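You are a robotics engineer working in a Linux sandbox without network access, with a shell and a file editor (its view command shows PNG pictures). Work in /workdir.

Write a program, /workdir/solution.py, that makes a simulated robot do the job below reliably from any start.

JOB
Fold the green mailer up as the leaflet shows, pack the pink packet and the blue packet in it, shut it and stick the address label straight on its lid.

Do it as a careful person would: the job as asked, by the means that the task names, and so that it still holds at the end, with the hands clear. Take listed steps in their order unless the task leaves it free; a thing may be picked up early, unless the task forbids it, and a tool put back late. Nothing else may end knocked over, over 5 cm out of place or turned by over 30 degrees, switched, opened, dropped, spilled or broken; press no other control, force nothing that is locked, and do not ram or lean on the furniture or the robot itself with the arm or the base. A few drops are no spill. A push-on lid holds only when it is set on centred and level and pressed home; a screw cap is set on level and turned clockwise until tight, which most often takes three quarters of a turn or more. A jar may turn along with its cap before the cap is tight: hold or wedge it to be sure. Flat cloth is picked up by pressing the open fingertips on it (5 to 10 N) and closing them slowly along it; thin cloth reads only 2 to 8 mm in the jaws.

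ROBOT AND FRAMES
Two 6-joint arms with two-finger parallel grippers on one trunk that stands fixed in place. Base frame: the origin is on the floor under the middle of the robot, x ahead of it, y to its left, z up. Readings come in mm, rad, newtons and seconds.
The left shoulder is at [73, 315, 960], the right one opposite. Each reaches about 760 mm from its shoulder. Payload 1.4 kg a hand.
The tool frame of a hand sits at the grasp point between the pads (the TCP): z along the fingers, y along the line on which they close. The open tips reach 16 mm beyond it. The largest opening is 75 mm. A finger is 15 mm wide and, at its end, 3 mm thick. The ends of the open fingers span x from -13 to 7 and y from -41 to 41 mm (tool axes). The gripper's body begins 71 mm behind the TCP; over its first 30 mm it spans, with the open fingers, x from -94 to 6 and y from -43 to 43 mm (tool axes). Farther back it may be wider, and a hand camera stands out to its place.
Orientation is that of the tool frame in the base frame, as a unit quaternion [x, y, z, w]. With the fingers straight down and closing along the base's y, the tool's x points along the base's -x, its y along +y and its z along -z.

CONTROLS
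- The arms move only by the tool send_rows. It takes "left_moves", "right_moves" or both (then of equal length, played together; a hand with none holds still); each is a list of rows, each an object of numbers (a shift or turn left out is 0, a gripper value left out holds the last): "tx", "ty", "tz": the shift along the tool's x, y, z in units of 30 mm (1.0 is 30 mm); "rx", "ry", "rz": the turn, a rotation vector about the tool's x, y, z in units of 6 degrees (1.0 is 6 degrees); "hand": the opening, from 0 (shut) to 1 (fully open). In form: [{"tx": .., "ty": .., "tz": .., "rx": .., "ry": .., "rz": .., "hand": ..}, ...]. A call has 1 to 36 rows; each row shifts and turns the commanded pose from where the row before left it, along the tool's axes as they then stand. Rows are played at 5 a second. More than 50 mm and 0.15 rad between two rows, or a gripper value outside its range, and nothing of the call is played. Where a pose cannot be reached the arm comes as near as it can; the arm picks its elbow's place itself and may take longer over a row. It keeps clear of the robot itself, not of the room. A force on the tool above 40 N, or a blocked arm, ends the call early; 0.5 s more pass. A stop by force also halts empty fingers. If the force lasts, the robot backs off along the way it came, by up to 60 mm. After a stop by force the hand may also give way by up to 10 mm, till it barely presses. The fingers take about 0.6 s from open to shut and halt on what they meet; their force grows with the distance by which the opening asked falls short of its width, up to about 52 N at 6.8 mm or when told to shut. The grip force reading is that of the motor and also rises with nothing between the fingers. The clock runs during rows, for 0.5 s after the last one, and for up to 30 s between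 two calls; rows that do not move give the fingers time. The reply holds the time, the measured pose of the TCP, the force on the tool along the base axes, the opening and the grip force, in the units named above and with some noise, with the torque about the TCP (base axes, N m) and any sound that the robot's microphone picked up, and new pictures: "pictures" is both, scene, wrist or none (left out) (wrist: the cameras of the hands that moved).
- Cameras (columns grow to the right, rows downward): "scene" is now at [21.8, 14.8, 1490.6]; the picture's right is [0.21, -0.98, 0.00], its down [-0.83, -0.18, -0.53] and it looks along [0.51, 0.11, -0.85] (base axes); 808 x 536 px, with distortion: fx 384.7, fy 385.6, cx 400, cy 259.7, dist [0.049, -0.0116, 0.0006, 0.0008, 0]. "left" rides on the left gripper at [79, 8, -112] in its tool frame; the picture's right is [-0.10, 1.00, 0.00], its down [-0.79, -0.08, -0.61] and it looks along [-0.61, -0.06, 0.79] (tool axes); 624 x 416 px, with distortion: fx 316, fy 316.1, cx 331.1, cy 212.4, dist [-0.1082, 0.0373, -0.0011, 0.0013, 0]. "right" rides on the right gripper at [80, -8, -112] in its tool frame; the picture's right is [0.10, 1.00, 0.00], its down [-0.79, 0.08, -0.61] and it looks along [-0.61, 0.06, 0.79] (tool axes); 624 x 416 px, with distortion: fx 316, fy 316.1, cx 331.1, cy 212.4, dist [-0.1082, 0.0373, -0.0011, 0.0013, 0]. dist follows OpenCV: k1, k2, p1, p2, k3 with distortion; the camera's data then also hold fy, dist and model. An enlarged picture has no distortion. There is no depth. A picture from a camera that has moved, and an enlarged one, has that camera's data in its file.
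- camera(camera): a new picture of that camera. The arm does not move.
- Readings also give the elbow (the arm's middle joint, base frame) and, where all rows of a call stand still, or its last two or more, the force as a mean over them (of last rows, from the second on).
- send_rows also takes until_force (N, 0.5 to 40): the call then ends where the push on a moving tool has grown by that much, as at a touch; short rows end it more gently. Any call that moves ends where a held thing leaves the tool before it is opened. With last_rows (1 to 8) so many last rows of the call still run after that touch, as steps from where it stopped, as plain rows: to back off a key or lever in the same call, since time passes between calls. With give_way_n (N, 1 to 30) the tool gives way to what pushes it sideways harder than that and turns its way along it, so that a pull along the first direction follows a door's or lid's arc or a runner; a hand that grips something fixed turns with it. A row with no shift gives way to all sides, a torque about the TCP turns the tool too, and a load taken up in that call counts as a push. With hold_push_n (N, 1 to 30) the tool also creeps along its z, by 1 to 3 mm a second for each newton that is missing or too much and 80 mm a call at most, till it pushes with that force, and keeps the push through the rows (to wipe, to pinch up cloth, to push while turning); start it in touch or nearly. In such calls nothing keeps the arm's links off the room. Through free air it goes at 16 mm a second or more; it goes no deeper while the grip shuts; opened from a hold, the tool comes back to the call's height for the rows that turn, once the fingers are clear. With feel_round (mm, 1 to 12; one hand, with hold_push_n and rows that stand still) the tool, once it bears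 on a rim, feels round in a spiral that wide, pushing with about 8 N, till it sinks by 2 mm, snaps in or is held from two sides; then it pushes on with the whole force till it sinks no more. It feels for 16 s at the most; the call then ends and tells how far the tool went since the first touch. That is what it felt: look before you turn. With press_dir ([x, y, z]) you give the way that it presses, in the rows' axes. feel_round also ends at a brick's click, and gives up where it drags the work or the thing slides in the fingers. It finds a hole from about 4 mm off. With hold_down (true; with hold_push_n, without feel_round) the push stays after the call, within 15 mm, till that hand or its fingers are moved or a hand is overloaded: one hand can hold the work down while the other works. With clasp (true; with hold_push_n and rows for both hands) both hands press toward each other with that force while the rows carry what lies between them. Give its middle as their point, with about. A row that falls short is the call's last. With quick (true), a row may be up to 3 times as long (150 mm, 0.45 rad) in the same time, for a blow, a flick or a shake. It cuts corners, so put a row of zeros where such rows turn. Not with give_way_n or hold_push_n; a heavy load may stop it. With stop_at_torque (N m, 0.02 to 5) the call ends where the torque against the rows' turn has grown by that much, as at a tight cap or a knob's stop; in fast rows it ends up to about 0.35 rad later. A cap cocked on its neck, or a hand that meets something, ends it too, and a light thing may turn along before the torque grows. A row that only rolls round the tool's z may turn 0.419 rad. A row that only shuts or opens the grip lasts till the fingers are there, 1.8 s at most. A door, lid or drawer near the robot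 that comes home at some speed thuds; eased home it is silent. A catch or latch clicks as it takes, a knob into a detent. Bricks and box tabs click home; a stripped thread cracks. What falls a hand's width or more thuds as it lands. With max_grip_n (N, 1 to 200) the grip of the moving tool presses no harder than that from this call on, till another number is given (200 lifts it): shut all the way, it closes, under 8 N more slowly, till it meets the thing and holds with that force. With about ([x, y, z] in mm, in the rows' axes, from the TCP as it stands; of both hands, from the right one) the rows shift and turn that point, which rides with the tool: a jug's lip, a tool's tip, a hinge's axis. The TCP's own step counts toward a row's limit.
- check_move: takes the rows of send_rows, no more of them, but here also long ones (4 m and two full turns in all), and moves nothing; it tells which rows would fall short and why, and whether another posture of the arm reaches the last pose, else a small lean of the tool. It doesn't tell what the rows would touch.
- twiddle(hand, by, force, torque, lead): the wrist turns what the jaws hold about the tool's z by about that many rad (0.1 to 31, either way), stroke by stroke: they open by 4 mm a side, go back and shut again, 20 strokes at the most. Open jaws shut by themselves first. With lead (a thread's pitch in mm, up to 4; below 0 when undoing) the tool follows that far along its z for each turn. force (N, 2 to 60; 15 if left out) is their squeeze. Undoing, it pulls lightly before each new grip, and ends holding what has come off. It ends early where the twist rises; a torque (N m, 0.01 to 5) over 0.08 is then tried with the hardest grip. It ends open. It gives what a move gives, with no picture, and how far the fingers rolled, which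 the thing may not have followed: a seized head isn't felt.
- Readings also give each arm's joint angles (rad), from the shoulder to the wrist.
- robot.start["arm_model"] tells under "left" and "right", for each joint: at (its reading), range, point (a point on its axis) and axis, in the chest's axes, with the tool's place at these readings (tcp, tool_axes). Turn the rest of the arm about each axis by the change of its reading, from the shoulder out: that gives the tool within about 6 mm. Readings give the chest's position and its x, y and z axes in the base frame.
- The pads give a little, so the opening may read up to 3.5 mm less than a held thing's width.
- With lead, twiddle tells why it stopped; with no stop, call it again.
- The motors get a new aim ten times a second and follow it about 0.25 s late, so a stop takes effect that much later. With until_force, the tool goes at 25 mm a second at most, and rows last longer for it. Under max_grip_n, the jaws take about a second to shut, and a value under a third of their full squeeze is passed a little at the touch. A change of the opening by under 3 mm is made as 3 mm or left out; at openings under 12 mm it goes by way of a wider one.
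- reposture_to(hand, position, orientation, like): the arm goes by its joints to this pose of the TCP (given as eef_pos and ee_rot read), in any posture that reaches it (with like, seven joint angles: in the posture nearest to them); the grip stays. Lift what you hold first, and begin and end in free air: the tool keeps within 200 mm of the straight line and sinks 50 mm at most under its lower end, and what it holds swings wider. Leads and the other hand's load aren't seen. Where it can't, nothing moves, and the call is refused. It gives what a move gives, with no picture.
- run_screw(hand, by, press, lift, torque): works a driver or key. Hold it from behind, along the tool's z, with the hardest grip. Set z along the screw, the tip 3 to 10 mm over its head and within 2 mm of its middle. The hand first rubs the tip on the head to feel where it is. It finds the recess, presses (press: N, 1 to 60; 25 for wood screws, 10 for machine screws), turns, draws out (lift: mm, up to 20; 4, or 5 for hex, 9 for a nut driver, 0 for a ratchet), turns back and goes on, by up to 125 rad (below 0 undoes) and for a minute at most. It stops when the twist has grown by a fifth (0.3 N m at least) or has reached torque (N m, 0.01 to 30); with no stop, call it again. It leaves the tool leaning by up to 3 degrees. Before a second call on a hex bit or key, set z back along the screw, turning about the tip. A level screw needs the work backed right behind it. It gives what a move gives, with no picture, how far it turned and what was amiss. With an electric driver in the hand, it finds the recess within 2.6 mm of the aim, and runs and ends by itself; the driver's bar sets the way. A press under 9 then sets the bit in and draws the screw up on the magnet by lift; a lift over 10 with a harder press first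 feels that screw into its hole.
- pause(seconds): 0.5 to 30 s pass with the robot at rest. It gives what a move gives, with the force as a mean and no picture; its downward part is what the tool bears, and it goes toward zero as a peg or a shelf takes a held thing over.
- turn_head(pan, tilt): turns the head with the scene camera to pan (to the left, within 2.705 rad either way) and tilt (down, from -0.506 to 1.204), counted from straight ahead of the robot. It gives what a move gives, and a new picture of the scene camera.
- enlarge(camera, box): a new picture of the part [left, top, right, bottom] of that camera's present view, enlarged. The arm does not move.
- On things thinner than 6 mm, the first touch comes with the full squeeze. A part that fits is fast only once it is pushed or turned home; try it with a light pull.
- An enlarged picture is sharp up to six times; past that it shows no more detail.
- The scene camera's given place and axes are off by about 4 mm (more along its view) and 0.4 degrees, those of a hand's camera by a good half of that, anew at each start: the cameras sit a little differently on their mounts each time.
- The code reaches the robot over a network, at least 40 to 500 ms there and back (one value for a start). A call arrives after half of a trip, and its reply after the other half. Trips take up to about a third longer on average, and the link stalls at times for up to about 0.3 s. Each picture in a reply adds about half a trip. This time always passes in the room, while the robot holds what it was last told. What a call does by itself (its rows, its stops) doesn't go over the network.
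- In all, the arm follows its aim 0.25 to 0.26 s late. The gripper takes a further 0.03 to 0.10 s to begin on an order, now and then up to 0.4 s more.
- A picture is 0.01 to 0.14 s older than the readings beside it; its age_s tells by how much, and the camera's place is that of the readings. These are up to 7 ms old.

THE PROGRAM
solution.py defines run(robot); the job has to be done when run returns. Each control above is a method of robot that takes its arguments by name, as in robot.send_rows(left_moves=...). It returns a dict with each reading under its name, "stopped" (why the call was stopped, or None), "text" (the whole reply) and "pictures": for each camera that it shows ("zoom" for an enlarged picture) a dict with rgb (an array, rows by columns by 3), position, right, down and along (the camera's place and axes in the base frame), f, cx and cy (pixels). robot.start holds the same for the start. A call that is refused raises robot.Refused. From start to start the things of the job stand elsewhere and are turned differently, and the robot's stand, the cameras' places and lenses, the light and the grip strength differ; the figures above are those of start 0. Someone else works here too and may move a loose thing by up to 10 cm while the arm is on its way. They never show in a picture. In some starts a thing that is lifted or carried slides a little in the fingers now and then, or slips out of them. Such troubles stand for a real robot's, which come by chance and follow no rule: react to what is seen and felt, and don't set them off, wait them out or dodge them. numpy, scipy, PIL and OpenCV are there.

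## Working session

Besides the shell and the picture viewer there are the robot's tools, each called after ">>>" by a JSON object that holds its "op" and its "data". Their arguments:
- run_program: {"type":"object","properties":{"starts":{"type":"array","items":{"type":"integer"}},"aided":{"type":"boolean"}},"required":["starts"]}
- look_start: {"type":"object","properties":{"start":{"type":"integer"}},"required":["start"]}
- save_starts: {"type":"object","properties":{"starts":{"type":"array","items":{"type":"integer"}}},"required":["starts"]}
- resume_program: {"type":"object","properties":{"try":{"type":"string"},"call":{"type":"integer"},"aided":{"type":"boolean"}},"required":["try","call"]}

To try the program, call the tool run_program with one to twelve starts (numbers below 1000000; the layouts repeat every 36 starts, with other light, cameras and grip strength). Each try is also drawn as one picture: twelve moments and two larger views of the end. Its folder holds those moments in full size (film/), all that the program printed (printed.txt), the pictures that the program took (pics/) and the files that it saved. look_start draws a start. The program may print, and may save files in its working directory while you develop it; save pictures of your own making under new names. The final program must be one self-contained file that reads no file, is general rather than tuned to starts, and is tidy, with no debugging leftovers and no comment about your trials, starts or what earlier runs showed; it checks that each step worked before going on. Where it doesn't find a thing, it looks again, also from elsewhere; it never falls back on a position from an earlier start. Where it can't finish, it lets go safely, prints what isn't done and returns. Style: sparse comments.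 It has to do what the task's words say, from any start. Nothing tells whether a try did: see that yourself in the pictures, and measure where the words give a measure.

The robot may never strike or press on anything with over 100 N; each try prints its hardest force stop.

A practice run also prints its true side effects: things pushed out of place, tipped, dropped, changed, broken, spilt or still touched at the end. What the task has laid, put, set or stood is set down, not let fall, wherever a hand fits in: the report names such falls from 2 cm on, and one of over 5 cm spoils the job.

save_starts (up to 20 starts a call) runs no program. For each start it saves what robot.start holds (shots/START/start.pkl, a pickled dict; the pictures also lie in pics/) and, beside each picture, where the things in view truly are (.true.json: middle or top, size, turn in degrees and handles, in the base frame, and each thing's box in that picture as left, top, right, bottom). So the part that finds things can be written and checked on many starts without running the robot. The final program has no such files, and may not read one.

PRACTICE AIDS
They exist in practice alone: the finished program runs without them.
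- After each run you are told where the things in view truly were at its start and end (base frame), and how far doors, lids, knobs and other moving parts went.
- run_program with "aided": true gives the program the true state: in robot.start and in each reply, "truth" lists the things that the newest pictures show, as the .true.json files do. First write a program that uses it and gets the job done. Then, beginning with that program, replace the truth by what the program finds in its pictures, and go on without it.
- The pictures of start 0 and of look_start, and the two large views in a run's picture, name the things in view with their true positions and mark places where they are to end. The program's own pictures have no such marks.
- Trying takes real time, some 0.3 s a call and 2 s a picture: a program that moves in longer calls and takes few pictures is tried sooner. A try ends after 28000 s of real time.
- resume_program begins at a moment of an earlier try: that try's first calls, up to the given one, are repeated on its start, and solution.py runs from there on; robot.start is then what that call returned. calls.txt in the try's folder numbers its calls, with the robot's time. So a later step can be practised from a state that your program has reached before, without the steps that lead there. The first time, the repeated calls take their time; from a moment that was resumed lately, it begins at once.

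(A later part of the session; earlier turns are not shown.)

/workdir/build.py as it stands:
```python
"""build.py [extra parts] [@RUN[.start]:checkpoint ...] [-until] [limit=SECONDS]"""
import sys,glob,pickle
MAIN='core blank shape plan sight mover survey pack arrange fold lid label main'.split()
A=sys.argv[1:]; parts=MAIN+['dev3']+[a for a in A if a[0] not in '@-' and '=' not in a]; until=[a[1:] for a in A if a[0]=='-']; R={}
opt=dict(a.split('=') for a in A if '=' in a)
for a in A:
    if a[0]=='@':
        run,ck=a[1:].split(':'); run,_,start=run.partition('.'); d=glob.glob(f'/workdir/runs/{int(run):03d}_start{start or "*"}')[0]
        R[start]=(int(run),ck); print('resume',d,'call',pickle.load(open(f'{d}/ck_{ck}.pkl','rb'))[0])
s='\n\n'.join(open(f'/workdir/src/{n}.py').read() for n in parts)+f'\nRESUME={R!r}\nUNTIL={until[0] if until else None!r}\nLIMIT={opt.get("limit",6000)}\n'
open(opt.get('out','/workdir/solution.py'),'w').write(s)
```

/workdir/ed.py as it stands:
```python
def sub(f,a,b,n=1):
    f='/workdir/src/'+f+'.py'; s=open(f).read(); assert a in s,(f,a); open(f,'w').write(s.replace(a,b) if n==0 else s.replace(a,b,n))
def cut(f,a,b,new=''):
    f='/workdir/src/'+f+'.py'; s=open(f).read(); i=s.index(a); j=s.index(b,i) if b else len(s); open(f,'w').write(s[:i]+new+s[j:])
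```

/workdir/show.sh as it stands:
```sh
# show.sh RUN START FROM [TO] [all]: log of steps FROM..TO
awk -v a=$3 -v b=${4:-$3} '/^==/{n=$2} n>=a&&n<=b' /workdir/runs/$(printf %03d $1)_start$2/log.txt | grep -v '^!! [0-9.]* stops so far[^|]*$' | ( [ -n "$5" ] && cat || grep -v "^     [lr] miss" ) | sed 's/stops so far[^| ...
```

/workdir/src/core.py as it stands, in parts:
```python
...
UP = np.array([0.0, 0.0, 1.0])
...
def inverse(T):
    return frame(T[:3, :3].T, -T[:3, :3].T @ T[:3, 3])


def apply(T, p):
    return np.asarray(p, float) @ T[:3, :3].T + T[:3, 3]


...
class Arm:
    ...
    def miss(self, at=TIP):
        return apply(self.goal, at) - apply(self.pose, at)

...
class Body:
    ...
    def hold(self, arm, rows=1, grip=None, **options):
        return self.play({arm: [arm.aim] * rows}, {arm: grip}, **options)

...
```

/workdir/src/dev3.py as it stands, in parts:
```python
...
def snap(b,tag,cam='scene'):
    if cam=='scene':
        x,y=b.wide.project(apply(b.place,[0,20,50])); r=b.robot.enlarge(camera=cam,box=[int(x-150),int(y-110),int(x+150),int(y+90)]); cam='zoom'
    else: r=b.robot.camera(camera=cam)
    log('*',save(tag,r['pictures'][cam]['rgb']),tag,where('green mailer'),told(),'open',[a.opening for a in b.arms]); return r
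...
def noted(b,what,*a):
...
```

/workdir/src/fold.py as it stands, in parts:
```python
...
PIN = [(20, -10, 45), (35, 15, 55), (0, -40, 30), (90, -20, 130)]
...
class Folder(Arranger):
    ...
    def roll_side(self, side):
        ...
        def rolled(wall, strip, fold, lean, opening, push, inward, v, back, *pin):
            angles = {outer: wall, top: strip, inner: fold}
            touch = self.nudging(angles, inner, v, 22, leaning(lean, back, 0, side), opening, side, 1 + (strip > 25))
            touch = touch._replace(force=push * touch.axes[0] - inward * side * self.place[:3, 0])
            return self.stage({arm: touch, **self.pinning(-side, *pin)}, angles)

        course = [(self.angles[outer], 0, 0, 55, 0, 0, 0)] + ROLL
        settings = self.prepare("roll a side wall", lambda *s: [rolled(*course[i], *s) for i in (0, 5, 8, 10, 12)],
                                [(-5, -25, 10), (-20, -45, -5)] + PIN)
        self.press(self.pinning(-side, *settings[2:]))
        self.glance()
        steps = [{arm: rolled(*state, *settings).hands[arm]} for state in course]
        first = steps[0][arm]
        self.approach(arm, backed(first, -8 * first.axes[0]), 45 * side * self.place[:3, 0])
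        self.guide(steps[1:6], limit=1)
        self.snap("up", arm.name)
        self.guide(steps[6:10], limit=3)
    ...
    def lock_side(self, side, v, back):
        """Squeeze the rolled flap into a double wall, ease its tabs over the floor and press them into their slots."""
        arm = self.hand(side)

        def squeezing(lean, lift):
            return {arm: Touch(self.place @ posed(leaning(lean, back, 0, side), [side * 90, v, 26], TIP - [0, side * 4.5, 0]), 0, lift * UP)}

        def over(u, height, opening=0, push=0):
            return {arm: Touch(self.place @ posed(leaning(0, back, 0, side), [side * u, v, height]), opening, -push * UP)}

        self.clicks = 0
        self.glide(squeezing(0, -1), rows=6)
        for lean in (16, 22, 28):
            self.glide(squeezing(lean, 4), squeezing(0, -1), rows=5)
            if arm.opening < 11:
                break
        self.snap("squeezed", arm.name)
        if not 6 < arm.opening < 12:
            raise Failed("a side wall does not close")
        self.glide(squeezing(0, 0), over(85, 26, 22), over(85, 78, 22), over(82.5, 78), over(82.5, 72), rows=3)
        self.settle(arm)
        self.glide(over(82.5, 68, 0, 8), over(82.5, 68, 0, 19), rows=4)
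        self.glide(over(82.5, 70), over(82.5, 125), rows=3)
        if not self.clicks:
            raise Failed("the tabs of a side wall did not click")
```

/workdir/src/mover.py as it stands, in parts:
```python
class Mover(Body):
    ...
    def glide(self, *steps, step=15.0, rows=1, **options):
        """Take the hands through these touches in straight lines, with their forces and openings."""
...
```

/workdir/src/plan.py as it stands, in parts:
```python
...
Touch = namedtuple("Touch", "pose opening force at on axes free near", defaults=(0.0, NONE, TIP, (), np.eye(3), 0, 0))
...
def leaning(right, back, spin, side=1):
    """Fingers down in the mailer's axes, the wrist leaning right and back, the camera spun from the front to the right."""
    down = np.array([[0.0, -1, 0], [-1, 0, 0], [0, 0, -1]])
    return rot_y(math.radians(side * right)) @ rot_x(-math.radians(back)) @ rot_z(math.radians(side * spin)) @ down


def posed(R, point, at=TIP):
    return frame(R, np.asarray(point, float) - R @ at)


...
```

```bash
cd /workdir && W=170 sh show.sh 80 2 10 10 all; W=170 sh show.sh 80 6 10 12;  W=170 sh show.sh 80 7 10 10; W=170 sh show.sh 80 0 11 11; W=170 sh show.sh 80 4 11 11; W=170 sh show.sh 80 8 11 13
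```

```text
== 10 lock the right side | call 327 t 629.0 real 955 cpu 38
  plan roll a side wall [-6, -20, 20, 36, 0, 91] {}
  glance s067 330 3 [386, -120, 740] -96 true [385, -115, 741] -95 Lbe=85 Lfe=84 Rbe=82 Rfe=84(89) Ro=19 back=78 lid=-28
     r miss [-4.1 -0.2  2.7] F [0.8 0.  0. ] extra [-0.8] read [1.5 0.2 0.4]
     r miss [-3.3 -0.   5.4] F [0.8 0.  0. ] extra [-1.] read [ 2.5 -0.9 -1. ]
     r miss [ 1.2 -1.2  5.9] F [1.3 0.  0. ] extra [-0.7] read [ 2.3  0.2 -1. ]
     r miss [-0.6 -2.3  7.9] F [1.5 0.  0. ] extra [-0.9] read [-0.3  1.   1.4]
     r miss [-0.2 -2.2  7.9] F [ 2.2 -0.   0. ] extra [-1.] read [ 1.7  0.3 -1.3]
     r miss [-2.6 -1.7  9.4] F [ 2.3 -0.   0. ] extra [-1.] read [ 0.2 -2.4  1.6]
     r miss [-3.1 -0.2  9.4] F [ 2.3 -0.   0. ] extra [-1.] read [ 1.  -1.8  1.1]
     r miss [-2.5  1.2  9.6] F [ 2.3 -0.   0. ] extra [-1.] read [ 1.4 -1.4  0.6]
     r miss [-2.4  3.3  9.7] F [ 2.3 -0.   0. ] extra [-1.] read [ 0.  -0.8  0.1]
     r miss [-2.   4.1  9.4] F [ 2.3 -0.   0. ] extra [-1.] read [ 2.1 -1.1  1.4]
* s068 up [385, -115, 741] -95 Lbe=85 Lfe=84 Ri=9 Rt=10 back=78 open [0.0, 69.6]
     r miss [-1.4  5.1  3.5] F [ 3.2 -0.   0. ] extra [-0.5] read [ 2.2  2.7 -1.7]
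     r miss [0.9 3.4 3.7] F [ 3.1 -0.4  0. ] extra [-0.4 -0.3] read [ 2.  -0.2 -1.7]
     r miss [1.6 4.5 3.9] F [ 3.5 -0.3  0. ] extra [ 0.1 -0.3] read [ 2.1 -1.4  0.5]
     r miss [1.2 6.  4.2] F [ 3.8  0.  -0. ] extra [0.5 0.2] read [ 2.3  0.2 -0.7]
* s069 over [385, -115, 741] -95 Lbe=85 Lfe=84 Rbe=94 Ri=17 Rt=70 back=79 open [0.0, 67.2]
     r miss [2.2 0.5 2.3] F [ 3.6  0.9 -0. ] extra [0.5 0.4] read [5.3 2.1 2.2]
     r miss [3.4 0.4 2.1] F [ 2.4  1.9 -0. ] extra [1.1 0.7] read [2.9 2.9 1.9]
     r miss [ 4.  -1.   2.1] F [1.2 2.1 0. ] extra [1.7 0.4] read [1.9 2.2 0.7]
     r miss [ 0.6 -1.3  2.2] F [1.2 2.1 0. ] extra [ 1.8 -0. ] read [1.5 1.9 1.3]
* s070 rolled [385, -115, 741] -95 Lbe=85 Lfe=84 Ri=82 Rt=64 back=80 open [0.0, 38.4]
* s071 squeezed [386, -115, 741] -96 Lbe=85 Lfe=84 Ri=121 Rt=59 back=82 open [0.0, 8.2]
FAILED the tabs of a side wall did not click
* s072 failed [386, -115, 741] -96 Lbe=85 Lfe=84 Rbe=83 Rfe=86 Ri=68 Ro=52 Rt=36 back=82 open [0.0, 0.0]
!! 691.4 left hand out of reach, approached as far as the arm can: row 16 (row 16: joint 4 at its end (1 is at the shoulder); short by 20.0 mm and 0.07 rad)
  look s073 425 1 [359, -47, 740] -99 true [357, -42, 742] -99 Lbe=84 Lfe=68(73) Ri=68(47) Ro=50 Rt=35(57)
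== 10 lock the right side | call 365 t 765.8 real 1094 cpu 59
  plan roll a side wall [-13, -18, 20, 35, 0, 90] {}
  glance s075 344 4 [376, 42, 740] -81 true [380, 41, 741] -81 Lbe=81 Lfe=83(89) Rbe=83 Rfe=84(89) Ro=22 back=81 lid=-33
* s076 up [380, 41, 741] -81 Lbe=81 Lfe=83 Ri=9 Rt=10 back=81 open [0.0, 69.9]
* s077 over [380, 41, 741] -81 Lbe=81 Lfe=83 Ri=25 Rt=63 back=82 open [0.0, 67.5]
* s078 rolled [380, 41, 741] -81 Lbe=81 Lfe=83 Ri=55 back=84 open [0.0, 38.1]
* s079 squeezed [381, 40, 741] -81 Lbe=81 Lfe=83 Ri=108 Rt=72 back=84 open [0.0, 8.4]
!! 814.8 heard: click, click
  look s080 379 3 [377, 41, 740] -81 true [381, 39, 741] -81 Lbe=81 Lfe=83
== 11 bend the left side up | call 401 t 827.5 real 1185 cpu 60
  plan tip the box [5, -6] {}
  glance s081 135 1 [377, 41, 740] -81 true [381, 39, 741] -81 Lbe=81 Lfe=83 lid=-33
* s082 rocked [375, 78, 814] -81 tilt 55 Lbe=86 Lfe=86 Lo=55 open [2.1, 0.0]
  look s083 377 2 [378, 43, 740] -81 true [382, 42, 741] -81 Lbe=80 Lfe=82 Lo=22
== 12 lock the left side | call 413 t 850.9 real 1215 cpu 60
  plan roll a side wall [-3, -15, 14, 37, 1, 90] {}
  glance s084 289 7 [378, 44, 740] -81 true [382, 42, 741] -81 Lbe=80 Lfe=82 Lo=22 lid=-33
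* s085 up [382, 42, 741] -81 Li=8 Lt=9 open [70.2, 0.0]
* s086 over [382, 42, 741] -81 Li=6 Lt=85 open [67.5, 0.0]
* s087 rolled [382, 42, 741] -81 Li=47 Lt=98 open [38.4, 0.0]
* s088 squeezed [383, 43, 741] -81 Li=106 Lt=74 open [8.7, 0.0]
!! 911.1 heard: click, click
  look s089 330 7 [378, 45, 740] -81 true [383, 43, 741] -81 Li=94(90) Lt=85(90)
== 10 lock the right side | call 365 t 869.1 real 1193 cpu 57
  plan roll a side wall [-6, -21, 20, 35, 0, 89] {}
  glance s075 324 17 [377, 58, 740] -83 true [374, 64, 741] -82 Lbe=80 Lfe=85(93) Rbe=84 Rfe=84(89) Ro=25 back=81 lid=-30
* s076 up [374, 64, 741] -82 Lbe=80 Lfe=85 Ri=9 Rt=10 back=81 open [0.0, 69.7]
* s077 over [374, 64, 741] -82 Lbe=80 Lfe=85 Ri=15 Rt=82 back=82 open [0.0, 67.0]
* s078 rolled [374, 64, 741] -82 Lbe=80 Lfe=85 Ri=51 back=84 open [0.0, 37.7]
* s079 squeezed [375, 63, 741] -83 Lbe=80 Lfe=85 Ri=108 Rt=72 back=85 open [0.0, 8.7]
!! 936.1 heard: click, click
  look s080 370 11 [379, 56, 740] -83 true [375, 63, 741] -83 Lbe=80 Lfe=85 lid=-30
== 11 lock the right side | call 357 t 845.5 real 1187 cpu 58
  plan roll a side wall [-5, -20, 20, 35, 0, 90] {'right fingers': (3, 0)}
  glance s074 326 7 [387, 110, 740] -88 true [392, 110, 741] -88 Lbe=85 Lfe=86(93) Rbe=87(91) Rfe=83 Ro=19 back=78 lid=-29
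* s075 up [392, 110, 741] -88 Lbe=85 Lfe=86 Ri=9 Rt=11 back=78 open [0.0, 69.4]
* s076 over [392, 110, 741] -88 Lbe=85 Lfe=86 Rbe=97 Ri=20 Rt=75 back=80 open [0.0, 69.6]
* s077 rolled [392, 110, 741] -88 Lbe=85 Lfe=86 Ri=79 Rt=69 back=81 open [0.0, 38.6]
* s078 squeezed [392, 110, 741] -88 Lbe=85 Lfe=86 Ri=117 Rt=63 back=82 open [0.0, 8.3]
FAILED the tabs of a side wall did not click
* s079 failed [392, 110, 741] -88 Lbe=85 Lfe=86 Rfe=85 Ri=67 Ro=50 Rt=43 back=83 open [0.0, 0.0]
  look s080 426 8 [369, 138, 740] -90 true [373, 138, 742] -90 Lbe=85 Lfe=71(75) back=83 lid=-30
== 11 lock the right side | call 409 t 792.4 real 1121 cpu 52
  plan roll a side wall [-6, -19, 21, 35, 0, 91] {}
  glance s086 323 12 [379, 69, 740] -94 true [383, 69, 741] -94 Lbe=85 Lfe=82(88) Rbe=85 Rfe=82 Ro=23 back=81 lid=-33
* s087 up [383, 69, 741] -94 Lbe=85 Lfe=82 Ri=9 Rt=10 back=81 front=86 open [0.0, 70.2]
* s088 over [383, 69, 741] -94 Lbe=85 Lfe=82 Rbe=96 Ri=12 Rt=83 back=82 front=86 open [0.0, 67.6]
* s089 rolled [383, 69, 741] -94 Lbe=85 Lfe=82 Ri=52 back=84 front=86 open [0.0, 38.6]
* s090 squeezed [384, 68, 741] -94 Lbe=85 Lfe=82 Ri=111 Rt=69 back=85 front=86 open [0.0, 8.4]
FAILED the tabs of a side wall did not click
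* s091 failed [384, 68, 741] -94 Lbe=85 Lfe=82 Rbe=85 Rfe=83 Ri=60 Ro=50 Rt=53 back=86 front=86 open [0.0, 0.0]
  look s092 421 13 [367, 97, 740] -96 true [371, 97, 741] -96 Lbe=85 Lfe=69 front=86 lid=-33
== 11 bend the right side up | call 364 t 736.1 real 1089 cpu 59
  plan tip the box [3, -7] {}
  glance s076 101 1 [364, 34, 740] -90 true [369, 31, 741] -90 Lbe=85 Lfe=83 Rbe=84 Rfe=84(91) back=86 front=86 lid=-28(-25)
* s077 rocked [369, -6, 814] -90 tilt 55 Lbe=85 Lfe=83 Rbe=84 Rfe=84 Ro=55 back=85 front=85 open [0.0, 2.0]
  look s078 424 3 [361, 35, 740] -90 true [366, 33, 741] -90 Lbe=85 Lfe=83(87)
== 12 lock the right side | call 376 t 760.5 real 1119 cpu 60
  plan roll a side wall [-6, -21, 20, 35, -1, 90] {}
  glance s079 324 9 [361, 34, 740] -90 true [366, 33, 741] -90 Lbe=85 Lfe=83(89) Rbe=83 Rfe=83(88) Ro=20 back=85 lid=-28
* s080 up [366, 33, 741] -90 Lbe=85 Lfe=83 Ri=10 Rt=12 back=84 open [0.0, 69.5]
* s081 over [366, 33, 741] -90 Lbe=85 Lfe=83 Ri=10 Ro=87 back=84 open [0.0, 69.8]
* s082 rolled [366, 33, 741] -90 Lbe=85 Lfe=83 Ri=48 Rt=98 back=86 open [0.0, 39.0]
* s083 squeezed [366, 32, 741] -90 Lbe=85 Lfe=83 Ri=106 Rt=74 back=86 open [0.0, 8.5]
!! 825.5 heard: click, click
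  look s084 380 4 [362, 33, 740] -90 true [366, 32, 741] -90 Lbe=85 Lfe=83
== 13 bend the left side up | call 438 t 843.4 real 1242 cpu 61
  plan tip the box [5, -6] {}
  glance s085 76 4 [362, 34, 740] -90 true [366, 32, 741] -90 Lbe=85 Lfe=83 lid=-28(-24)
* s086 rocked [360, 77, 813] -90 tilt 54 Lbe=86 Lfe=86 Lo=54 open [2.0, 0.0]
  look s087 377 2 [359, 36, 740] -90 true [363, 35, 741] -90 Lbe=84 Lfe=83 Lo=21
```

```bash
cd /workdir && python3 - <<'E'
from ed import *
sub('fold','''        self.glide(squeezing(0, 0), over(85, 26, 22),''','''        self.hold(arm, 4, 0, max_grip_n=12)
        self.snap("eased", arm.name)
        for push in (10, 16, 21, 26, 31, 36):
            self.glide(squeezing(0, -push), rows=3)
            self.snap("drawn", arm.name)
            self.noted("sunk", push, arm.miss(), arm.force)
            if self.clicks or arm.miss()[2] > 8:
                break
        self.glide(squeezing(0, 0), over(85, 26, 22),''')
E
python3 build.py @80.2:10 "-bend the left"
```

```text
resume /workdir/runs/080_start2 call 327
```

>>> {"op": "resume_program", "data": {"try": "runs/080_start2", "call": 327, "aided": true}}

```text
start 2: the program ran to its end; ended at 898 s after 182 calls; force stops 3, the hardest at 45 N; side effects: none; picture: runs/081_start2/film.png
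truly, at the start (base frame, mm): green mailer middle [411.0, -113.0, 741.0], turned -120.0 degrees; pink packet middle [587.0, 105.0, 749.0], turned 84.0 degrees; green mailer inside top [415.0, -115.0, 743.0], turned -120.0 degrees; blue packet middle [511.0, 258.0, 749.0], turned 47.0 degrees; address label middle [604.0, -450.0, 815.0], turned -104.0 degrees; green mailer right outer wall middle [351.0, -217.0, 741.0], turned to -0.0 degrees (shut 90.0, open 0.0); green mailer right wall top middle [333.0, -247.0, 741.0], turned to 0.0 degrees (shut 90.0, open 0.0); green mailer right front ear middle [278.0, -164.0, 741.0], turned to -0.0 degrees (shut 90.0, open 0.0); green mailer right inner wall middle [316.0, -276.0, 741.0], turned to 0.0 degrees (shut 90.0, open 0.0); green mailer left front ear middle [391.0, 28.0, 741.0], turned to -0.0 degrees (shut 90.0, open 0.0); green mailer right back ear middle [432.0, -254.0, 741.0], turned to 0.0 degrees (shut 90.0, open 0.0); green mailer front wall middle [334.0, -67.0, 741.0], turned to 0.0 degrees (shut 90.0, open 0.0); green mailer back wall middle [490.0, -159.0, 741.0], turned to -0.0 degrees (shut 90.0, open 0.0); green mailer left outer wall middle [472.0, -9.0, 741.0], turned to -0.0 degrees (shut 90.0, open 0.0); green mailer right lid wing middle [516.0, -291.0, 741.0], turned to 0.0 degrees (shut 90.0, open 0.0); green mailer left wall top middle [490.0, 21.0, 741.0], turned to 0.0 degrees (shut 90.0, open 0.0)
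truly, at the end (base frame, mm): green mailer middle [353.0, -13.0, 741.0], turned -76.0 degrees; pink packet middle [617.0, 327.0, 749.0], turned 176.0 degrees; green mailer inside top [356.0, -12.0, 743.0], turned -76.0 degrees; blue packet middle [511.0, 258.0, 749.0], turned 47.0 degrees; address label middle [604.0, -450.0, 815.0], turned -104.0 degrees; green mailer left lid wing middle [437.0, 111.0, 846.0], turned to -0.4 degrees (shut 90.0, open 0.0); green mailer left inner wall middle [307.0, 170.0, 743.0], turned to -0.2 degrees (shut 90.0, open 0.0); green mailer left wall top middle [316.0, 137.0, 742.0], turned to -0.0 degrees (shut 90.0, open 0.0); green mailer right inner wall middle [386.0, -150.0, 788.0], turned to 66.0 degrees (shut 90.0, open 0.0); green mailer left back ear middle [371.0, 81.0, 777.0], turned to 84.1 degrees (shut 90.0, open 0.0); green mailer left front ear middle [295.0, 63.0, 775.0], turned to 84.5 degrees (shut 90.0, open 0.0); green mailer left outer wall middle [324.0, 103.0, 742.0], turned to 0.8 degrees (shut 90.0, open 0.0); green mailer right wall top middle [389.0, -161.0, 757.0], turned to 37.7 degrees (shut 90.0, open 0.0); green mailer tuck flap middle [516.0, 27.0, 909.0], turned to -0.0 degrees (shut 90.0, open 0.0); green mailer right front ear middle [337.0, -110.0, 775.0], turned to 79.3 degrees (shut 90.0, open 0.0); green mailer lid middle [460.0, 13.0, 846.0], turned to -29.0 degrees (shut 90.0, open 0.0)
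truly, parts that move: green mailer right outer wall turns from 90 (shut) to 0 (open) degrees: -0 at the start, -0 to 90.4 on the way, 11.8 at the end; green mailer right wall top turns from 90 (shut) to 0 (open) degrees: 0 at the start, 0 to 74.2 on the way, 37.7 at the end; green mailer right front ear turns from 90 (shut) to 0 (open) degrees: -0 at the start, -68.2 to 143.9 on the way, 79.3 at the end; green mailer right inner wall turns from 90 (shut) to 0 (open) degrees: 0 at the start, 0 to 117.1 on the way, 66 at the end; green mailer left front ear turns from 90 (shut) to 0 (open) degrees: -0 at the start, -68.2 to 143.7 on the way, 84.5 at the end; green mailer right back ear turns from 90 (shut) to 0 (open) degrees: 0 at the start, -40.1 to 141.2 on the way, 82.1 at the end; green mailer front wall turns from 90 (shut) to 0 (open) degrees: 0 at the start, 0 to 157.9 on the way, 81.1 at the end; green mailer back wall turns from 90 (shut) to 0 (open) degrees: -0 at the start, -0 to 156 on the way, 77.3 at the end
```

```bash
cd /workdir; W=170 sh show.sh 81 2 10 10
```

```text
== 10 lock the right side | call 327 t 629.0 real 1141 cpu 1
  plan roll a side wall [-6, -20, 20, 36, 0, 91] {}
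  glance s000 330 3 [386, -120, 740] -96 true [385, -115, 741] -95 Lbe=85 Lfe=84 Rbe=82 Rfe=84(89) Ro=19 back=78 lid=-28
* s001 up [385, -115, 741] -95 Lbe=85 Lfe=84 Ri=9 Rt=10 back=78 open [0.0, 69.6]
* s002 over [385, -115, 741] -95 Lbe=85 Lfe=84 Rbe=93 Ri=14 Rt=74 back=79 open [0.0, 67.0]
* s003 rolled [385, -115, 741] -95 Lbe=85 Lfe=84 Ri=80 Rt=66 back=80 open [0.0, 38.4]
* s004 squeezed [386, -115, 741] -96 Lbe=85 Lfe=84 Ri=117 Rt=63 back=82 open [0.0, 8.2]
* s005 eased [386, -115, 741] -96 Lbe=85 Lfe=84 Ri=117 Rt=63 back=82 open [0.0, 8.9]
* s006 drawn [386, -115, 741] -96 Lbe=85 Lfe=84 Ri=117 Rt=63 back=82 open [0.0, 8.9]
  sunk 10 [ 3.  0. -5.] [-1. -0. 15.]
* s007 drawn [386, -115, 741] -96 Lbe=85 Lfe=84 Ri=116 Rt=64 back=82 open [0.0, 9.1]
  sunk 16 [3. 1. 2.] [ 0. -0. 13.]
* s008 drawn [386, -115, 741] -96 Lbe=85 Lfe=84 Ri=115 Rt=65 back=82 open [0.0, 9.4]
  sunk 21 [5. 2. 9.] [-0. -0. 15.]
FAILED the tabs of a side wall did not click
* s009 failed [386, -115, 741] -96 Lbe=85 Lfe=84 Rbe=83 Rfe=85 Ri=68 Ro=52 Rt=40 back=85 open [0.0, 0.0]
!! 700.9 left hand out of reach, approached as far as the arm can: row 17 (row 17: joint 4 at its end (1 is at the shoulder); short by 11.0 mm and 0.035 rad)
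  look s010 425 4 [356, -47, 740] -99 true [355, -41, 742] -99 Lbe=84 Lfe=68(72) Ri=67(41) Ro=50 Rt=39(65)
```

```bash
cd /workdir && python3 - <<'E'
from ed import *
cut('fold','''        self.hold(arm, 4, 0, max_grip_n=12)''','''        self.glide(squeezing(0, 0), over(85, 26, 22),''','''        self.hold(arm, 4, 0, max_grip_n=9)
        self.snap("eased", arm.name)
        for pitch in (-28, -34, -40, -46, -52, -58, -64):
            self.glide({arm: Touch(self.place @ posed(leaning(0, pitch, 0, side), [side * 85.5, v, 14]), 0, -12 * UP, np.array([0, 0, -30]))}, rows=4)
            self.snap("drawn")
            self.noted("sunk", pitch, arm.miss(), arm.miss([6, 0, -71]), apply(inverse(self.place) @ arm.pose, [6, 0, -71]), arm.force)
            if self.clicks:
                break
        raise Until
''')
sub('fold','[(-5, -25, 10), (-20, -45, -5)] + PIN','[(18, 14, 25), (-25, -45, -5)] + PIN')
E
python3 build.py @80.2:10 "-bend the left"
```

```text
resume /workdir/runs/080_start2 call 327
```

>>> {"op": "resume_program", "data": {"try": "runs/080_start2", "call": 327, "aided": true}}

```text
start 2: the program ran to its end; ended at 688 s after 46 calls; force stops 0; side effects: order box is still touched; order box right side is still touched; order box right inner is still touched; order box right roll is still touched; picture: runs/082_start2/film.png
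truly, at the start (base frame, mm): green mailer middle [411.0, -113.0, 741.0], turned -120.0 degrees; pink packet middle [587.0, 105.0, 749.0], turned 84.0 degrees; green mailer inside top [415.0, -115.0, 743.0], turned -120.0 degrees; blue packet middle [511.0, 258.0, 749.0], turned 47.0 degrees; address label middle [604.0, -450.0, 815.0], turned -104.0 degrees; green mailer right outer wall middle [351.0, -217.0, 741.0], turned to -0.0 degrees (shut 90.0, open 0.0); green mailer right wall top middle [333.0, -247.0, 741.0], turned to 0.0 degrees (shut 90.0, open 0.0); green mailer right front ear middle [278.0, -164.0, 741.0], turned to -0.0 degrees (shut 90.0, open 0.0); green mailer right inner wall middle [316.0, -276.0, 741.0], turned to 0.0 degrees (shut 90.0, open 0.0); green mailer left front ear middle [391.0, 28.0, 741.0], turned to -0.0 degrees (shut 90.0, open 0.0); green mailer right back ear middle [432.0, -254.0, 741.0], turned to 0.0 degrees (shut 90.0, open 0.0); green mailer front wall middle [334.0, -67.0, 741.0], turned to 0.0 degrees (shut 90.0, open 0.0); green mailer back wall middle [490.0, -159.0, 741.0], turned to -0.0 degrees (shut 90.0, open 0.0); green mailer left outer wall middle [472.0, -9.0, 741.0], turned to -0.0 degrees (shut 90.0, open 0.0); green mailer right lid wing middle [516.0, -291.0, 741.0], turned to 0.0 degrees (shut 90.0, open 0.0); green mailer left wall top middle [490.0, 21.0, 741.0], turned to 0.0 degrees (shut 90.0, open 0.0)
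truly, at the end (base frame, mm): green mailer middle [385.0, -115.0, 741.0], turned -96.0 degrees; pink packet middle [617.0, 327.0, 749.0], turned 176.0 degrees; green mailer inside top [389.0, -115.0, 743.0], turned -96.0 degrees; blue packet middle [511.0, 258.0, 749.0], turned 47.0 degrees; address label middle [604.0, -450.0, 815.0], turned -104.0 degrees; green mailer right back ear middle [411.0, -203.0, 773.0], turned to 89.9 degrees (shut 90.0, open 0.0); green mailer right inner wall middle [377.0, -196.0, 774.0], turned to 94.2 degrees (shut 90.0, open 0.0); green mailer right outer wall middle [376.0, -203.0, 773.0], turned to 90.3 degrees (shut 90.0, open 0.0); green mailer right wall top middle [377.0, -199.0, 805.0], turned to 86.2 degrees (shut 90.0, open 0.0); green mailer right front ear middle [343.0, -196.0, 772.0], turned to 89.9 degrees (shut 90.0, open 0.0); green mailer left front ear middle [360.0, -25.0, 772.0], turned to 84.5 degrees (shut 90.0, open 0.0); green mailer left back ear middle [427.0, -31.0, 773.0], turned to 84.6 degrees (shut 90.0, open 0.0); green mailer front wall middle [325.0, -109.0, 773.0], turned to 88.5 degrees (shut 90.0, open 0.0); green mailer back wall middle [445.0, -121.0, 773.0], turned to 87.6 degrees (shut 90.0, open 0.0); green mailer left outer wall middle [397.0, 4.0, 742.0], turned to 0.1 degrees (shut 90.0, open 0.0); green mailer right lid wing middle [465.0, -224.0, 855.0], turned to 1.3 degrees (shut 90.0, open 0.0)
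truly, parts that move: green mailer right outer wall turns from 90 (shut) to 0 (open) degrees: -0 at the start, -0 to 90.4 on the way, 90.3 at the end; green mailer right wall top turns from 90 (shut) to 0 (open) degrees: 0 at the start, 0 to 86.2 on the way, 86.2 at the end; green mailer right front ear turns from 90 (shut) to 0 (open) degrees: -0 at the start, -0 to 90.1 on the way, 89.9 at the end; green mailer right inner wall turns from 90 (shut) to 0 (open) degrees: 0 at the start, 0 to 120.7 on the way, 94.2 at the end; green mailer left front ear turns from 90 (shut) to 0 (open) degrees: -0 at the start, -0 to 84.5 on the way, 84.5 at the end; green mailer right back ear turns from 90 (shut) to 0 (open) degrees: 0 at the start, 0 to 97.6 on the way, 89.9 at the end; green mailer front wall turns from 90 (shut) to 0 (open) degrees: 0 at the start, 0 to 90.8 on the way, 88.5 at the end; green mailer back wall turns from 90 (shut) to 0 (open) degrees: -0 at the start, -0 to 87.6 on the way, 87.6 at the end
```

```bash
cd /workdir; W=170 sh show.sh 82 2 10 10
```

```text
== 10 lock the right side | call 327 t 629.0 real 0 cpu 0
  plan roll a side wall [18, -26, 20, 35, -1, 90] {'right fingers': (3, 0)}
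  glance s000 331 2 [386, -120, 740] -96 true [385, -115, 741] -95 Lbe=85 Lfe=84 Rbe=82 Rfe=84(89) Ro=19 back=78 lid=-28
* s001 up [385, -115, 741] -95 Lbe=85 Lfe=84 Ri=9 Rt=10 back=78 open [0.0, 69.6]
* s002 over [385, -115, 741] -95 Lbe=85 Lfe=84 Rbe=94 Ri=18 Rt=70 back=78 open [0.0, 67.0]
* s003 rolled [385, -115, 741] -95 Lbe=85 Lfe=84 Ri=84 Rt=63 back=80 open [0.0, 38.4]
* s004 squeezed [385, -115, 741] -95 Lbe=85 Lfe=84 Ri=121 Rt=59 back=82 open [0.0, 8.2]
* s005 eased [385, -115, 741] -95 Lbe=85 Lfe=84 Ri=120 Rt=60 back=82 open [0.0, 8.6]
* s006 drawn [385, -115, 741] -95 Lbe=85 Lfe=84 Ri=119 Rt=61 back=82 open [0.0, 9.1]
  sunk -28 [-0.  1. -3.] [-0.  1. -3.] [ 86. -26.  90.] [-1. -0. 14.]
* s007 drawn [385, -115, 741] -95 Lbe=85 Lfe=84 Ri=118 Rt=61 back=82 open [0.0, 9.1]
  sunk -34 [-2.  0. -1.] [-2. -0. -0.] [ 85. -33.  82.] [ 1. -1.  8.]
* s008 drawn [385, -115, 741] -95 Lbe=85 Lfe=84 Ri=118 Rt=61 back=82 open [0.0, 9.1]
  sunk -40 [-3. -0. -0.] [-2.  0. -0.] [ 85. -39.  76.] [5. 0. 4.]
* s009 drawn [385, -115, 742] -96 Lbe=85 Lfe=84 Ri=115 Rt=65 back=82 open [0.0, 9.1]
  sunk -46 [-3.  2. -2.] [-4.  2. -3.] [ 87. -43.  73.] [ 6. -3. 14.]
* s010 drawn [385, -115, 741] -96 Lbe=85 Lfe=84 Ri=108 Rt=73 back=83 open [0.0, 9.4]
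  sunk -52 [-11.   2. -12.] [-9.  1. -9.] [ 86. -44.  72.] [ 1. -3. 23.]
!! 684.8 heard: click, click
* s011 drawn [385, -115, 741] -96 Lbe=85 Lfe=84 Ri=96 Rt=84 back=84 open [0.0, 9.6]
  sunk -58 [-15.   4. -19.] [-12.   2. -13.] [ 86. -45.  69.] [ 0. -4. 24.]
UNTIL
```

```bash
cd /workdir; cat src/survey.py src/pack.py
```

```text
AREA = (140, -720), (860, 720)
PACKETS = ("pink", "blue")
# How far off an arm's joints, its base and its camera may be, then the head camera (mm and rad).
ARM_ERRORS = np.repeat([0.02, 0.07, 8, 0.02, 2, 0.005], 3)
HEAD_ERRORS = np.repeat([5, 0.007], 3)
Sighting = namedtuple("Sighting", "arm q way assumed place pivot weight")


def merit(fit):
    return fit.agreed - 2 * fit.missed - 3 * fit.stray


def sound(fit):
    return fit.agreed - 2 * fit.missed > 40


class Surveyor(Mover):
    """Finds the things on the table, and the errors of the arms and cameras."""

    def __init__(self, robot):
        super().__init__(robot)
        self.sight, self.sightings, self.contacts, self.errors = np.eye(4), [], [], np.zeros(45)
        self.random = np.random.default_rng(0)
        self.wide = View(robot.turn_head(pan=0, tilt=1.0)["pictures"]["scene"], self.sight)
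        self.wood = wood_colour(self.wide)
        self.table = find_table(self.wide, self.wood)
        self.furnish()

    def view(self, low, high, top=80):
        """An enlarged picture of that part of the table, without the robot."""
        corners = self.wide.project(block(*zip(low[:2], high[:2]), (TABLE, TABLE + top)))
        size = np.array(self.wide.rgb.shape[1::-1])
        box = np.r_[np.clip(corners.min(0), 0, size - 60), np.clip(corners.max(0), 60, size)]
        view = View(self.robot.enlarge(camera="scene", box=box.astype(int).tolist())["pictures"]["zoom"], self.sight)
        view.hide(self.robot_solids())
        return view

    def view_round(self, points, margin=50):
        return self.view(points.min(0) - margin, points.max(0) + margin, points[:, 2].max() - TABLE)

    def hand_view(self, arm):
        self.hold(arm, pictures="wrist")
        view = View(self.reply["pictures"][arm.name], arm.pose @ arm.mount @ inverse(arm.read))
        view.hide(self.robot_solids())
        return view

    def robot_solids(self):
        solids, cube = [block((-100, 153), (-450, 450), (855, 890))], block(*[(-34, 34)] * 3)
        for arm in self.arms:
            joints = limbs(arm, arm.q)[1]
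            solids += [apply(arm.pose, solid) for solid in hand_shape(4 * round(arm.opening / 4)).solids]
            solids += [np.r_[cube + p, cube + q] for p, q in zip(joints, joints[1:])]
        return solids

    def search(self, guess, seek):
        """Where a thing may be, with the picture that shows it: as guessed, then as seen from the head and from the hands."""
        if guess is not None:
            yield guess, []
        self.rest()
        view = self.view(*AREA)
        yield seek(view), []
        for arm in self.arms:
            for y in (250, 90):
                self.travel(arm, Touch(posed(attitude(-25 * arm.side, 4), [290, y * arm.side, 945]), WIDEST))
                view = self.hand_view(arm)
                yield seek(view), [view]
            self.rest(arm)

    def find(self, name):
        """The pose of a packet, or of the label on its feeder."""
        clues, height = (packet_clues(name), 9) if name in PACKETS else (label_clues(self.wood), 75)
        halves = [self.table @ frame(None, [-350, y, height]) for y in (-300, -880)]

        def seek(view):
            return max((match(view, clues, half, range(0, 360, 12), 292, 4) for half in halves), key=lambda found: found[1])[0]

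        for guess, views in self.search(self.loose.get(name), seek):
            for view in [self.view_round(guess[None, :3, 3], 100), *views]:
                pose, score = match(view, clues, guess, range(0, 360, 6), 60, 2)
                self.noted("find", name, view, pose, score)
                if score > 0.65 and gap(pose, guess)[0] < 45:
                    self.loose[name] = match(view, clues[:1], pose, np.arange(-8, 8, 0.5), 6, 0.75)[0]
                    if name == "label":
                        self.loose["feeder"] = self.loose[name]
                    self.furnish()
                    return self.loose[name]
        raise Failed(f"the {name}{' packet' * (name in PACKETS)} is not to be seen")

    def card(self, place=None):
        return apply(self.place if place is None else place, card_points(tuple(self.angles.items())))

    def card_view(self, place):
        view = self.view_round(self.card(place))
        view.hide([apply(T, SOLIDS[name]) for name, T in self.loose.items()])
        self.seen = view
        return view

    def look(self, *creases):
        """Find the mailer's place and angles; the named creases may stand anyhow."""
        middle = frame(None, [430, -40, TABLE])
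        known = self.place if self.place[2, 3] else None
        for guess, _ in self.search(known, lambda view: locate(view, middle, self.angles, self.headings(), 320)):
            view = self.card_view(guess)
            starts = guess, locate(view, guess, self.angles, range(-24, 25, 4), 60)
            fit = max((fit_card(view, place, self.angles) for place in starts), key=merit)
            for crease in creases:
                fit = max(fit, *(fit_card(view, fit.place, {**fit.angles, crease: angle}) for angle in (1, 12, 30, 55, 80, 105)), key=merit)
            self.noted("look", view, fit)
            if sound(fit):
                self.place, self.angles = fit.place, fit.angles
                return
        raise Failed("the mailer is not to be seen")

    def glance(self):
        """Check the mailer's place while the hands are at it."""
        fit = fit_card(self.card_view(self.place), self.place, self.angles)
        self.noted("glance", self.seen, fit)
        if fit.missed > fit.agreed or gap(fit.place, self.place)[0] > 25:
            raise Failed("the mailer was moved")
        if sound(fit):
            self.place = fit.place

    def headings(self):
        """A shut box looks the same from both ends."""
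        return heading(self.place) + np.arange(-60, 61, 6) if self.angles["lid"] > 45 else range(0, 360, 6)

    def take_stock(self):
        self.rest()
        view = self.view(*AREA)
        self.table = find_table(view, self.wood)
        self.furnish()
        self.rest()
        self.look()
        for name in (*PACKETS, "label"):
            self.find(name)
        known = card_solids(self.place, self.angles) + [apply(T, SOLIDS[name]) for name, T in self.loose.items()]
        self.others = list(find_others(view, self.wood, self.table, known))
        self.furnish()

    def viewpoints(self, arm, count):
        """Widely differing poses from which the hand's camera sees much of the blank."""
        random, found = self.random, []
        eye, along = np.array([79, 8 * arm.side, -112]), unit([-0.5, -0.06 * arm.side, 0.87])
        for _ in range(4000):
            R = attitude(*random.uniform([-150, -35, -75], [150, 60, 75]))
            ray = R @ along
            target = apply(self.place, [0, 55, 0]) + [*random.uniform(-60, 60, 2), 0]
            touch = Touch(posed(R, target - ray * random.uniform(230, 330), eye))
            if ray[2] < -0.5 and touch.pose[2, 3] > TABLE + 85 and arm.at_ease(arm.solve(touch.pose), 0.15):
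                spare = margins(self.stage({arm: touch, self.hand(arm.side): self.resting(self.hand(arm.side))}), self.room)
                if all(m > (15 if "joints" in name else 35) for name, m in spare.items() if name.startswith((arm.name, "hands"))):
                    found.append((arm.solve(touch.pose), touch))
            if len(found) > 12 * count:
                break
        chosen = found[:1]
        while len(chosen) < min(count, len(found)):
            chosen.append(max(found, key=lambda f: min(np.linalg.norm(f[0] - q) for q, _ in chosen)))
        while chosen:
            yield chosen.pop(np.argmin([np.abs(q - arm.aim).max() for q, _ in chosen]))[1]

    def sighting(self, view, arm=None):
        pivot = (arm.pose if arm else self.place)[:3, 3]
        view.hide([apply(T, SOLIDS[name]) for name, T in self.loose.items()])
        fit = fit_card(view, locate(view, self.place, self.angles, (-8, -4, 0, 4, 8), 80), self.angles, pivot)
        self.noted("sighting", view, fit)
        if fit.agreed < 70 + 3 * fit.missed:
            return []
        spread = np.linalg.inv(fit.information) + np.diag(np.repeat([0.6, 0.002] if arm else [0.3, 0.0005], 3) ** 2)
        return [Sighting(arm, arm and arm.q, arm and arm.way[0], arm.pose @ arm.mount if arm else self.sight,
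                         fit.place, pivot, np.linalg.inv(np.linalg.cholesky(spread)))]

    def calibrate(self):
        """Look at the flat blank with every camera, and find the errors that make all the sightings agree."""
        self.take_stock()
        sightings, before = self.sighting(self.view_round(self.card())), self.place
        for arm in self.arms:
            seen = []
            for count in (9, 4, 4):
                for touch in self.viewpoints(arm, count) if len(seen) < 8 else ():
                    self.travel(arm, touch, 35)
                    seen += self.sighting(self.hand_view(arm), arm)
            self.rest(arm)
            if len(seen) < 6 or not sightings:
                raise Failed("the cameras do not see enough of the blank")
            sightings += seen
        self.look()
        if gap(before, self.place)[0] > 4:
            raise Failed("the blank was moved")
        self.sightings = sightings
        self.adjust()
        self.take_stock()

    def adjust(self):
        def misfit(x):
            errors, (dx, dy, yaw) = x[:42] * np.r_[ARM_ERRORS, ARM_ERRORS, HEAD_ERRORS], x[42:]
            for arm, e in zip(self.arms, (errors[:18], errors[18:36])):
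                arm.offset, arm.base, arm.mount = e[:6], nudge(e[6:12], arm.shoulder), nudge(e[12:], [79, 0, -112])
            self.sight, out = nudge(errors[36:], self.wide.eye), [x]
            first = self.sightings[0].place
            place = frame(turn(UP, heading(first) + 5 * yaw), [*first[:2, 3] + [50 * dx, 50 * dy], TABLE])
            for s in self.sightings:
                camera = s.arm.true_pose(s.q, s.way) @ s.arm.mount if s.arm else self.sight
                off = s.assumed @ inverse(camera) @ place @ inverse(s.place)
                out.append(s.weight @ np.r_[apply(off, s.pivot) - s.pivot, rot_log(off[:3, :3])])
            out += [np.full(6, 0.6 * (apply(arm.true_pose(q), TIP)[2] - TABLE - CARD)) for arm, q in self.contacts]
            return np.concatenate(out)

        for _ in range(3):
            start, slopes, weights = misfit(self.errors), approx_fprime(self.errors, misfit, 1e-4), 1
            for _ in range(10):
                step = np.linalg.solve(slopes.T * weights @ slopes, -slopes.T * weights @ start)
                left = ((start + slopes @ step)[len(step):].reshape(-1, 6) ** 2).mean(1)
                weights = np.r_[np.ones(len(step)), np.repeat(1 / (1 + left / 6), 6)]
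            self.errors = self.errors + step
        self.noted("adjusted", misfit(self.errors))
        if np.median(np.abs(misfit(self.errors))) > 2:
            self.sightings = []
            raise Failed("the cameras do not agree")
FINGERTIP = [(0, -90, 90), (0, -20, 25), (0, -20, 20)]


def fingertip(arm, point, yaw=0.0, pitch=0.0, roll=0.0):
    """Shut fingers on a point, with the wrist right above it as far as the arm reaches."""
    out = point - arm.shoulder
    R = attitude(math.degrees(math.atan2(out[1], out[0])), pitch + np.interp(math.hypot(*out[:2]), [430, 650], [10, 50]), roll)
    return Touch(posed(R @ turn(UP, yaw), point), near=25)


def packet_grip(pose, pitch, opening=0.0):
    return Touch(pose @ posed(attitude(0, pitch), [6 * sin(pitch), 0, 5 * abs(sin(pitch)) - 4]), opening, on=("base", ("inner", -1), ("outer", -1)))


class Carrier(Surveyor):
    """Carries the packets."""

    def rake(self, colour):
        """Draw a packet that can't be gripped where it lies toward the open, with a fingertip on its far half."""
        start = self.loose[colour]
        arm = self.hand(-start[1, 3])
        way = unit([400, arm.side * max(260, 240 + arm.side * self.place[1, 3]), start[2, 3]] - start[:3, 3])
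        top = apply(start, [22 * np.sign(-way @ start[:3, 0]), 0, 9])
        self.furnish(colour)
        lean = self.plan(f"reach the {colour} packet", lambda *s: [self.stage({arm: fingertip(arm, top + k * way, *s)}) for k in (0, 70)], FINGERTIP)
        self.furnish()
        first, last = (fingertip(arm, top + k * way, *lean)._replace(force=k / 35 * way - 4 * UP) for k in (0, 70))
        self.press({arm: first})
        self.glide({arm: last}, step=6)
        self.leave(arm, 40 * UP)
        self.rest(arm)

    def carry(self, colour, course, ranges, plan):
        """Take the packet low over the table and through the poses that course(*settings) gives, and set it down at the last."""
        start = self.find(colour)

        def touches(side, taken, laid, pitch, *settings):
            first = start @ frame(turn(UP, taken))
            poses = [first, shifted(first, (80 if self.in_box(start) else 26) * UP)] + [T @ frame(turn(UP, laid)) for T in course(*settings)]
            grips = [packet_grip(T, pitch, 52) for T in poses]
            ends = [grips[0]._replace(opening=68), grips[-1]._replace(opening=57)]
            return [backed(ends[0], -45 * ends[0].pose[:3, 2]), ends[0], *grips[1:], ends[1], backed(ends[1], -75 * ends[1].pose[:3, 2])]

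        def stages(side, *settings):
            return [self.stage({self.hand(side): touch}) for touch in touches(side, *settings)]

        def twist(way):
            side, taken, laid = way
            middle = [liked for liked, _, _ in ranges]
            return sum(abs(self.hand(side).solve(t.pose)[5]) for t in touches(*way, 0, *middle)[1::3]) + 3 * (side * start[1, 3] > 0)

        self.furnish(colour)
        ways = sorted(((side, taken, laid) for side in (-1, 1) for taken in (0, 180) for laid in (0, 180)), key=twist)[:3]
        try:
            settings = plan(f"carry the {colour} packet", stages, [(15, -35, 50)] + ranges, ways=ways)
        except NoRoom:
            self.rake(colour)
            raise
        arm, (above, around, *held, opened, clear) = self.hand(settings[0]), touches(*settings)
        self.furnish()
        self.rest(self.hand(arm.side))
        self.travel(arm, above)
        self.settle(arm, tries=2)
        view = self.hand_view(arm)
        seen, score = match(view, packet_clues(colour), start, range(-30, 31, 3), 40, 2)
        self.noted("hover", colour, view, seen, score)
        if score < 0.25 or gap(seen, start)[0] > 14:
            raise Failed(f"the {colour} packet was moved")
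        self.glide({arm: around}, step=8)
        self.hold(arm, 1, 0, max_grip_n=6)
        for touch in held:
            if not 12 < arm.opening < 56:
                raise Failed(f"the {colour} packet is not in the fingers")
            self.glide({arm: touch._replace(opening=0)}, step=7 if touch is held[-1] else 15)
            if touch is held[-2]:
                self.settle(arm, tries=2)
        kept = arm.opening > 12
        self.snap("set", arm.name)
        self.hold(arm, 2, opened.opening / WIDEST)
        self.glide({arm: clear}, step=10, max_grip_n=200)
        self.loose[colour] = course(*settings[4:])[-1]
        self.furnish()
        self.rest()
        self.find(colour)
        if not kept:
            raise Failed(f"the {colour} packet slipped from the fingers")

    def in_box(self, pose):
        return self.angles["inner", 1] > 80 and (np.abs(apply(inverse(self.place) @ pose, PACKET)[:, :2]) < [88, 66]).all()
```

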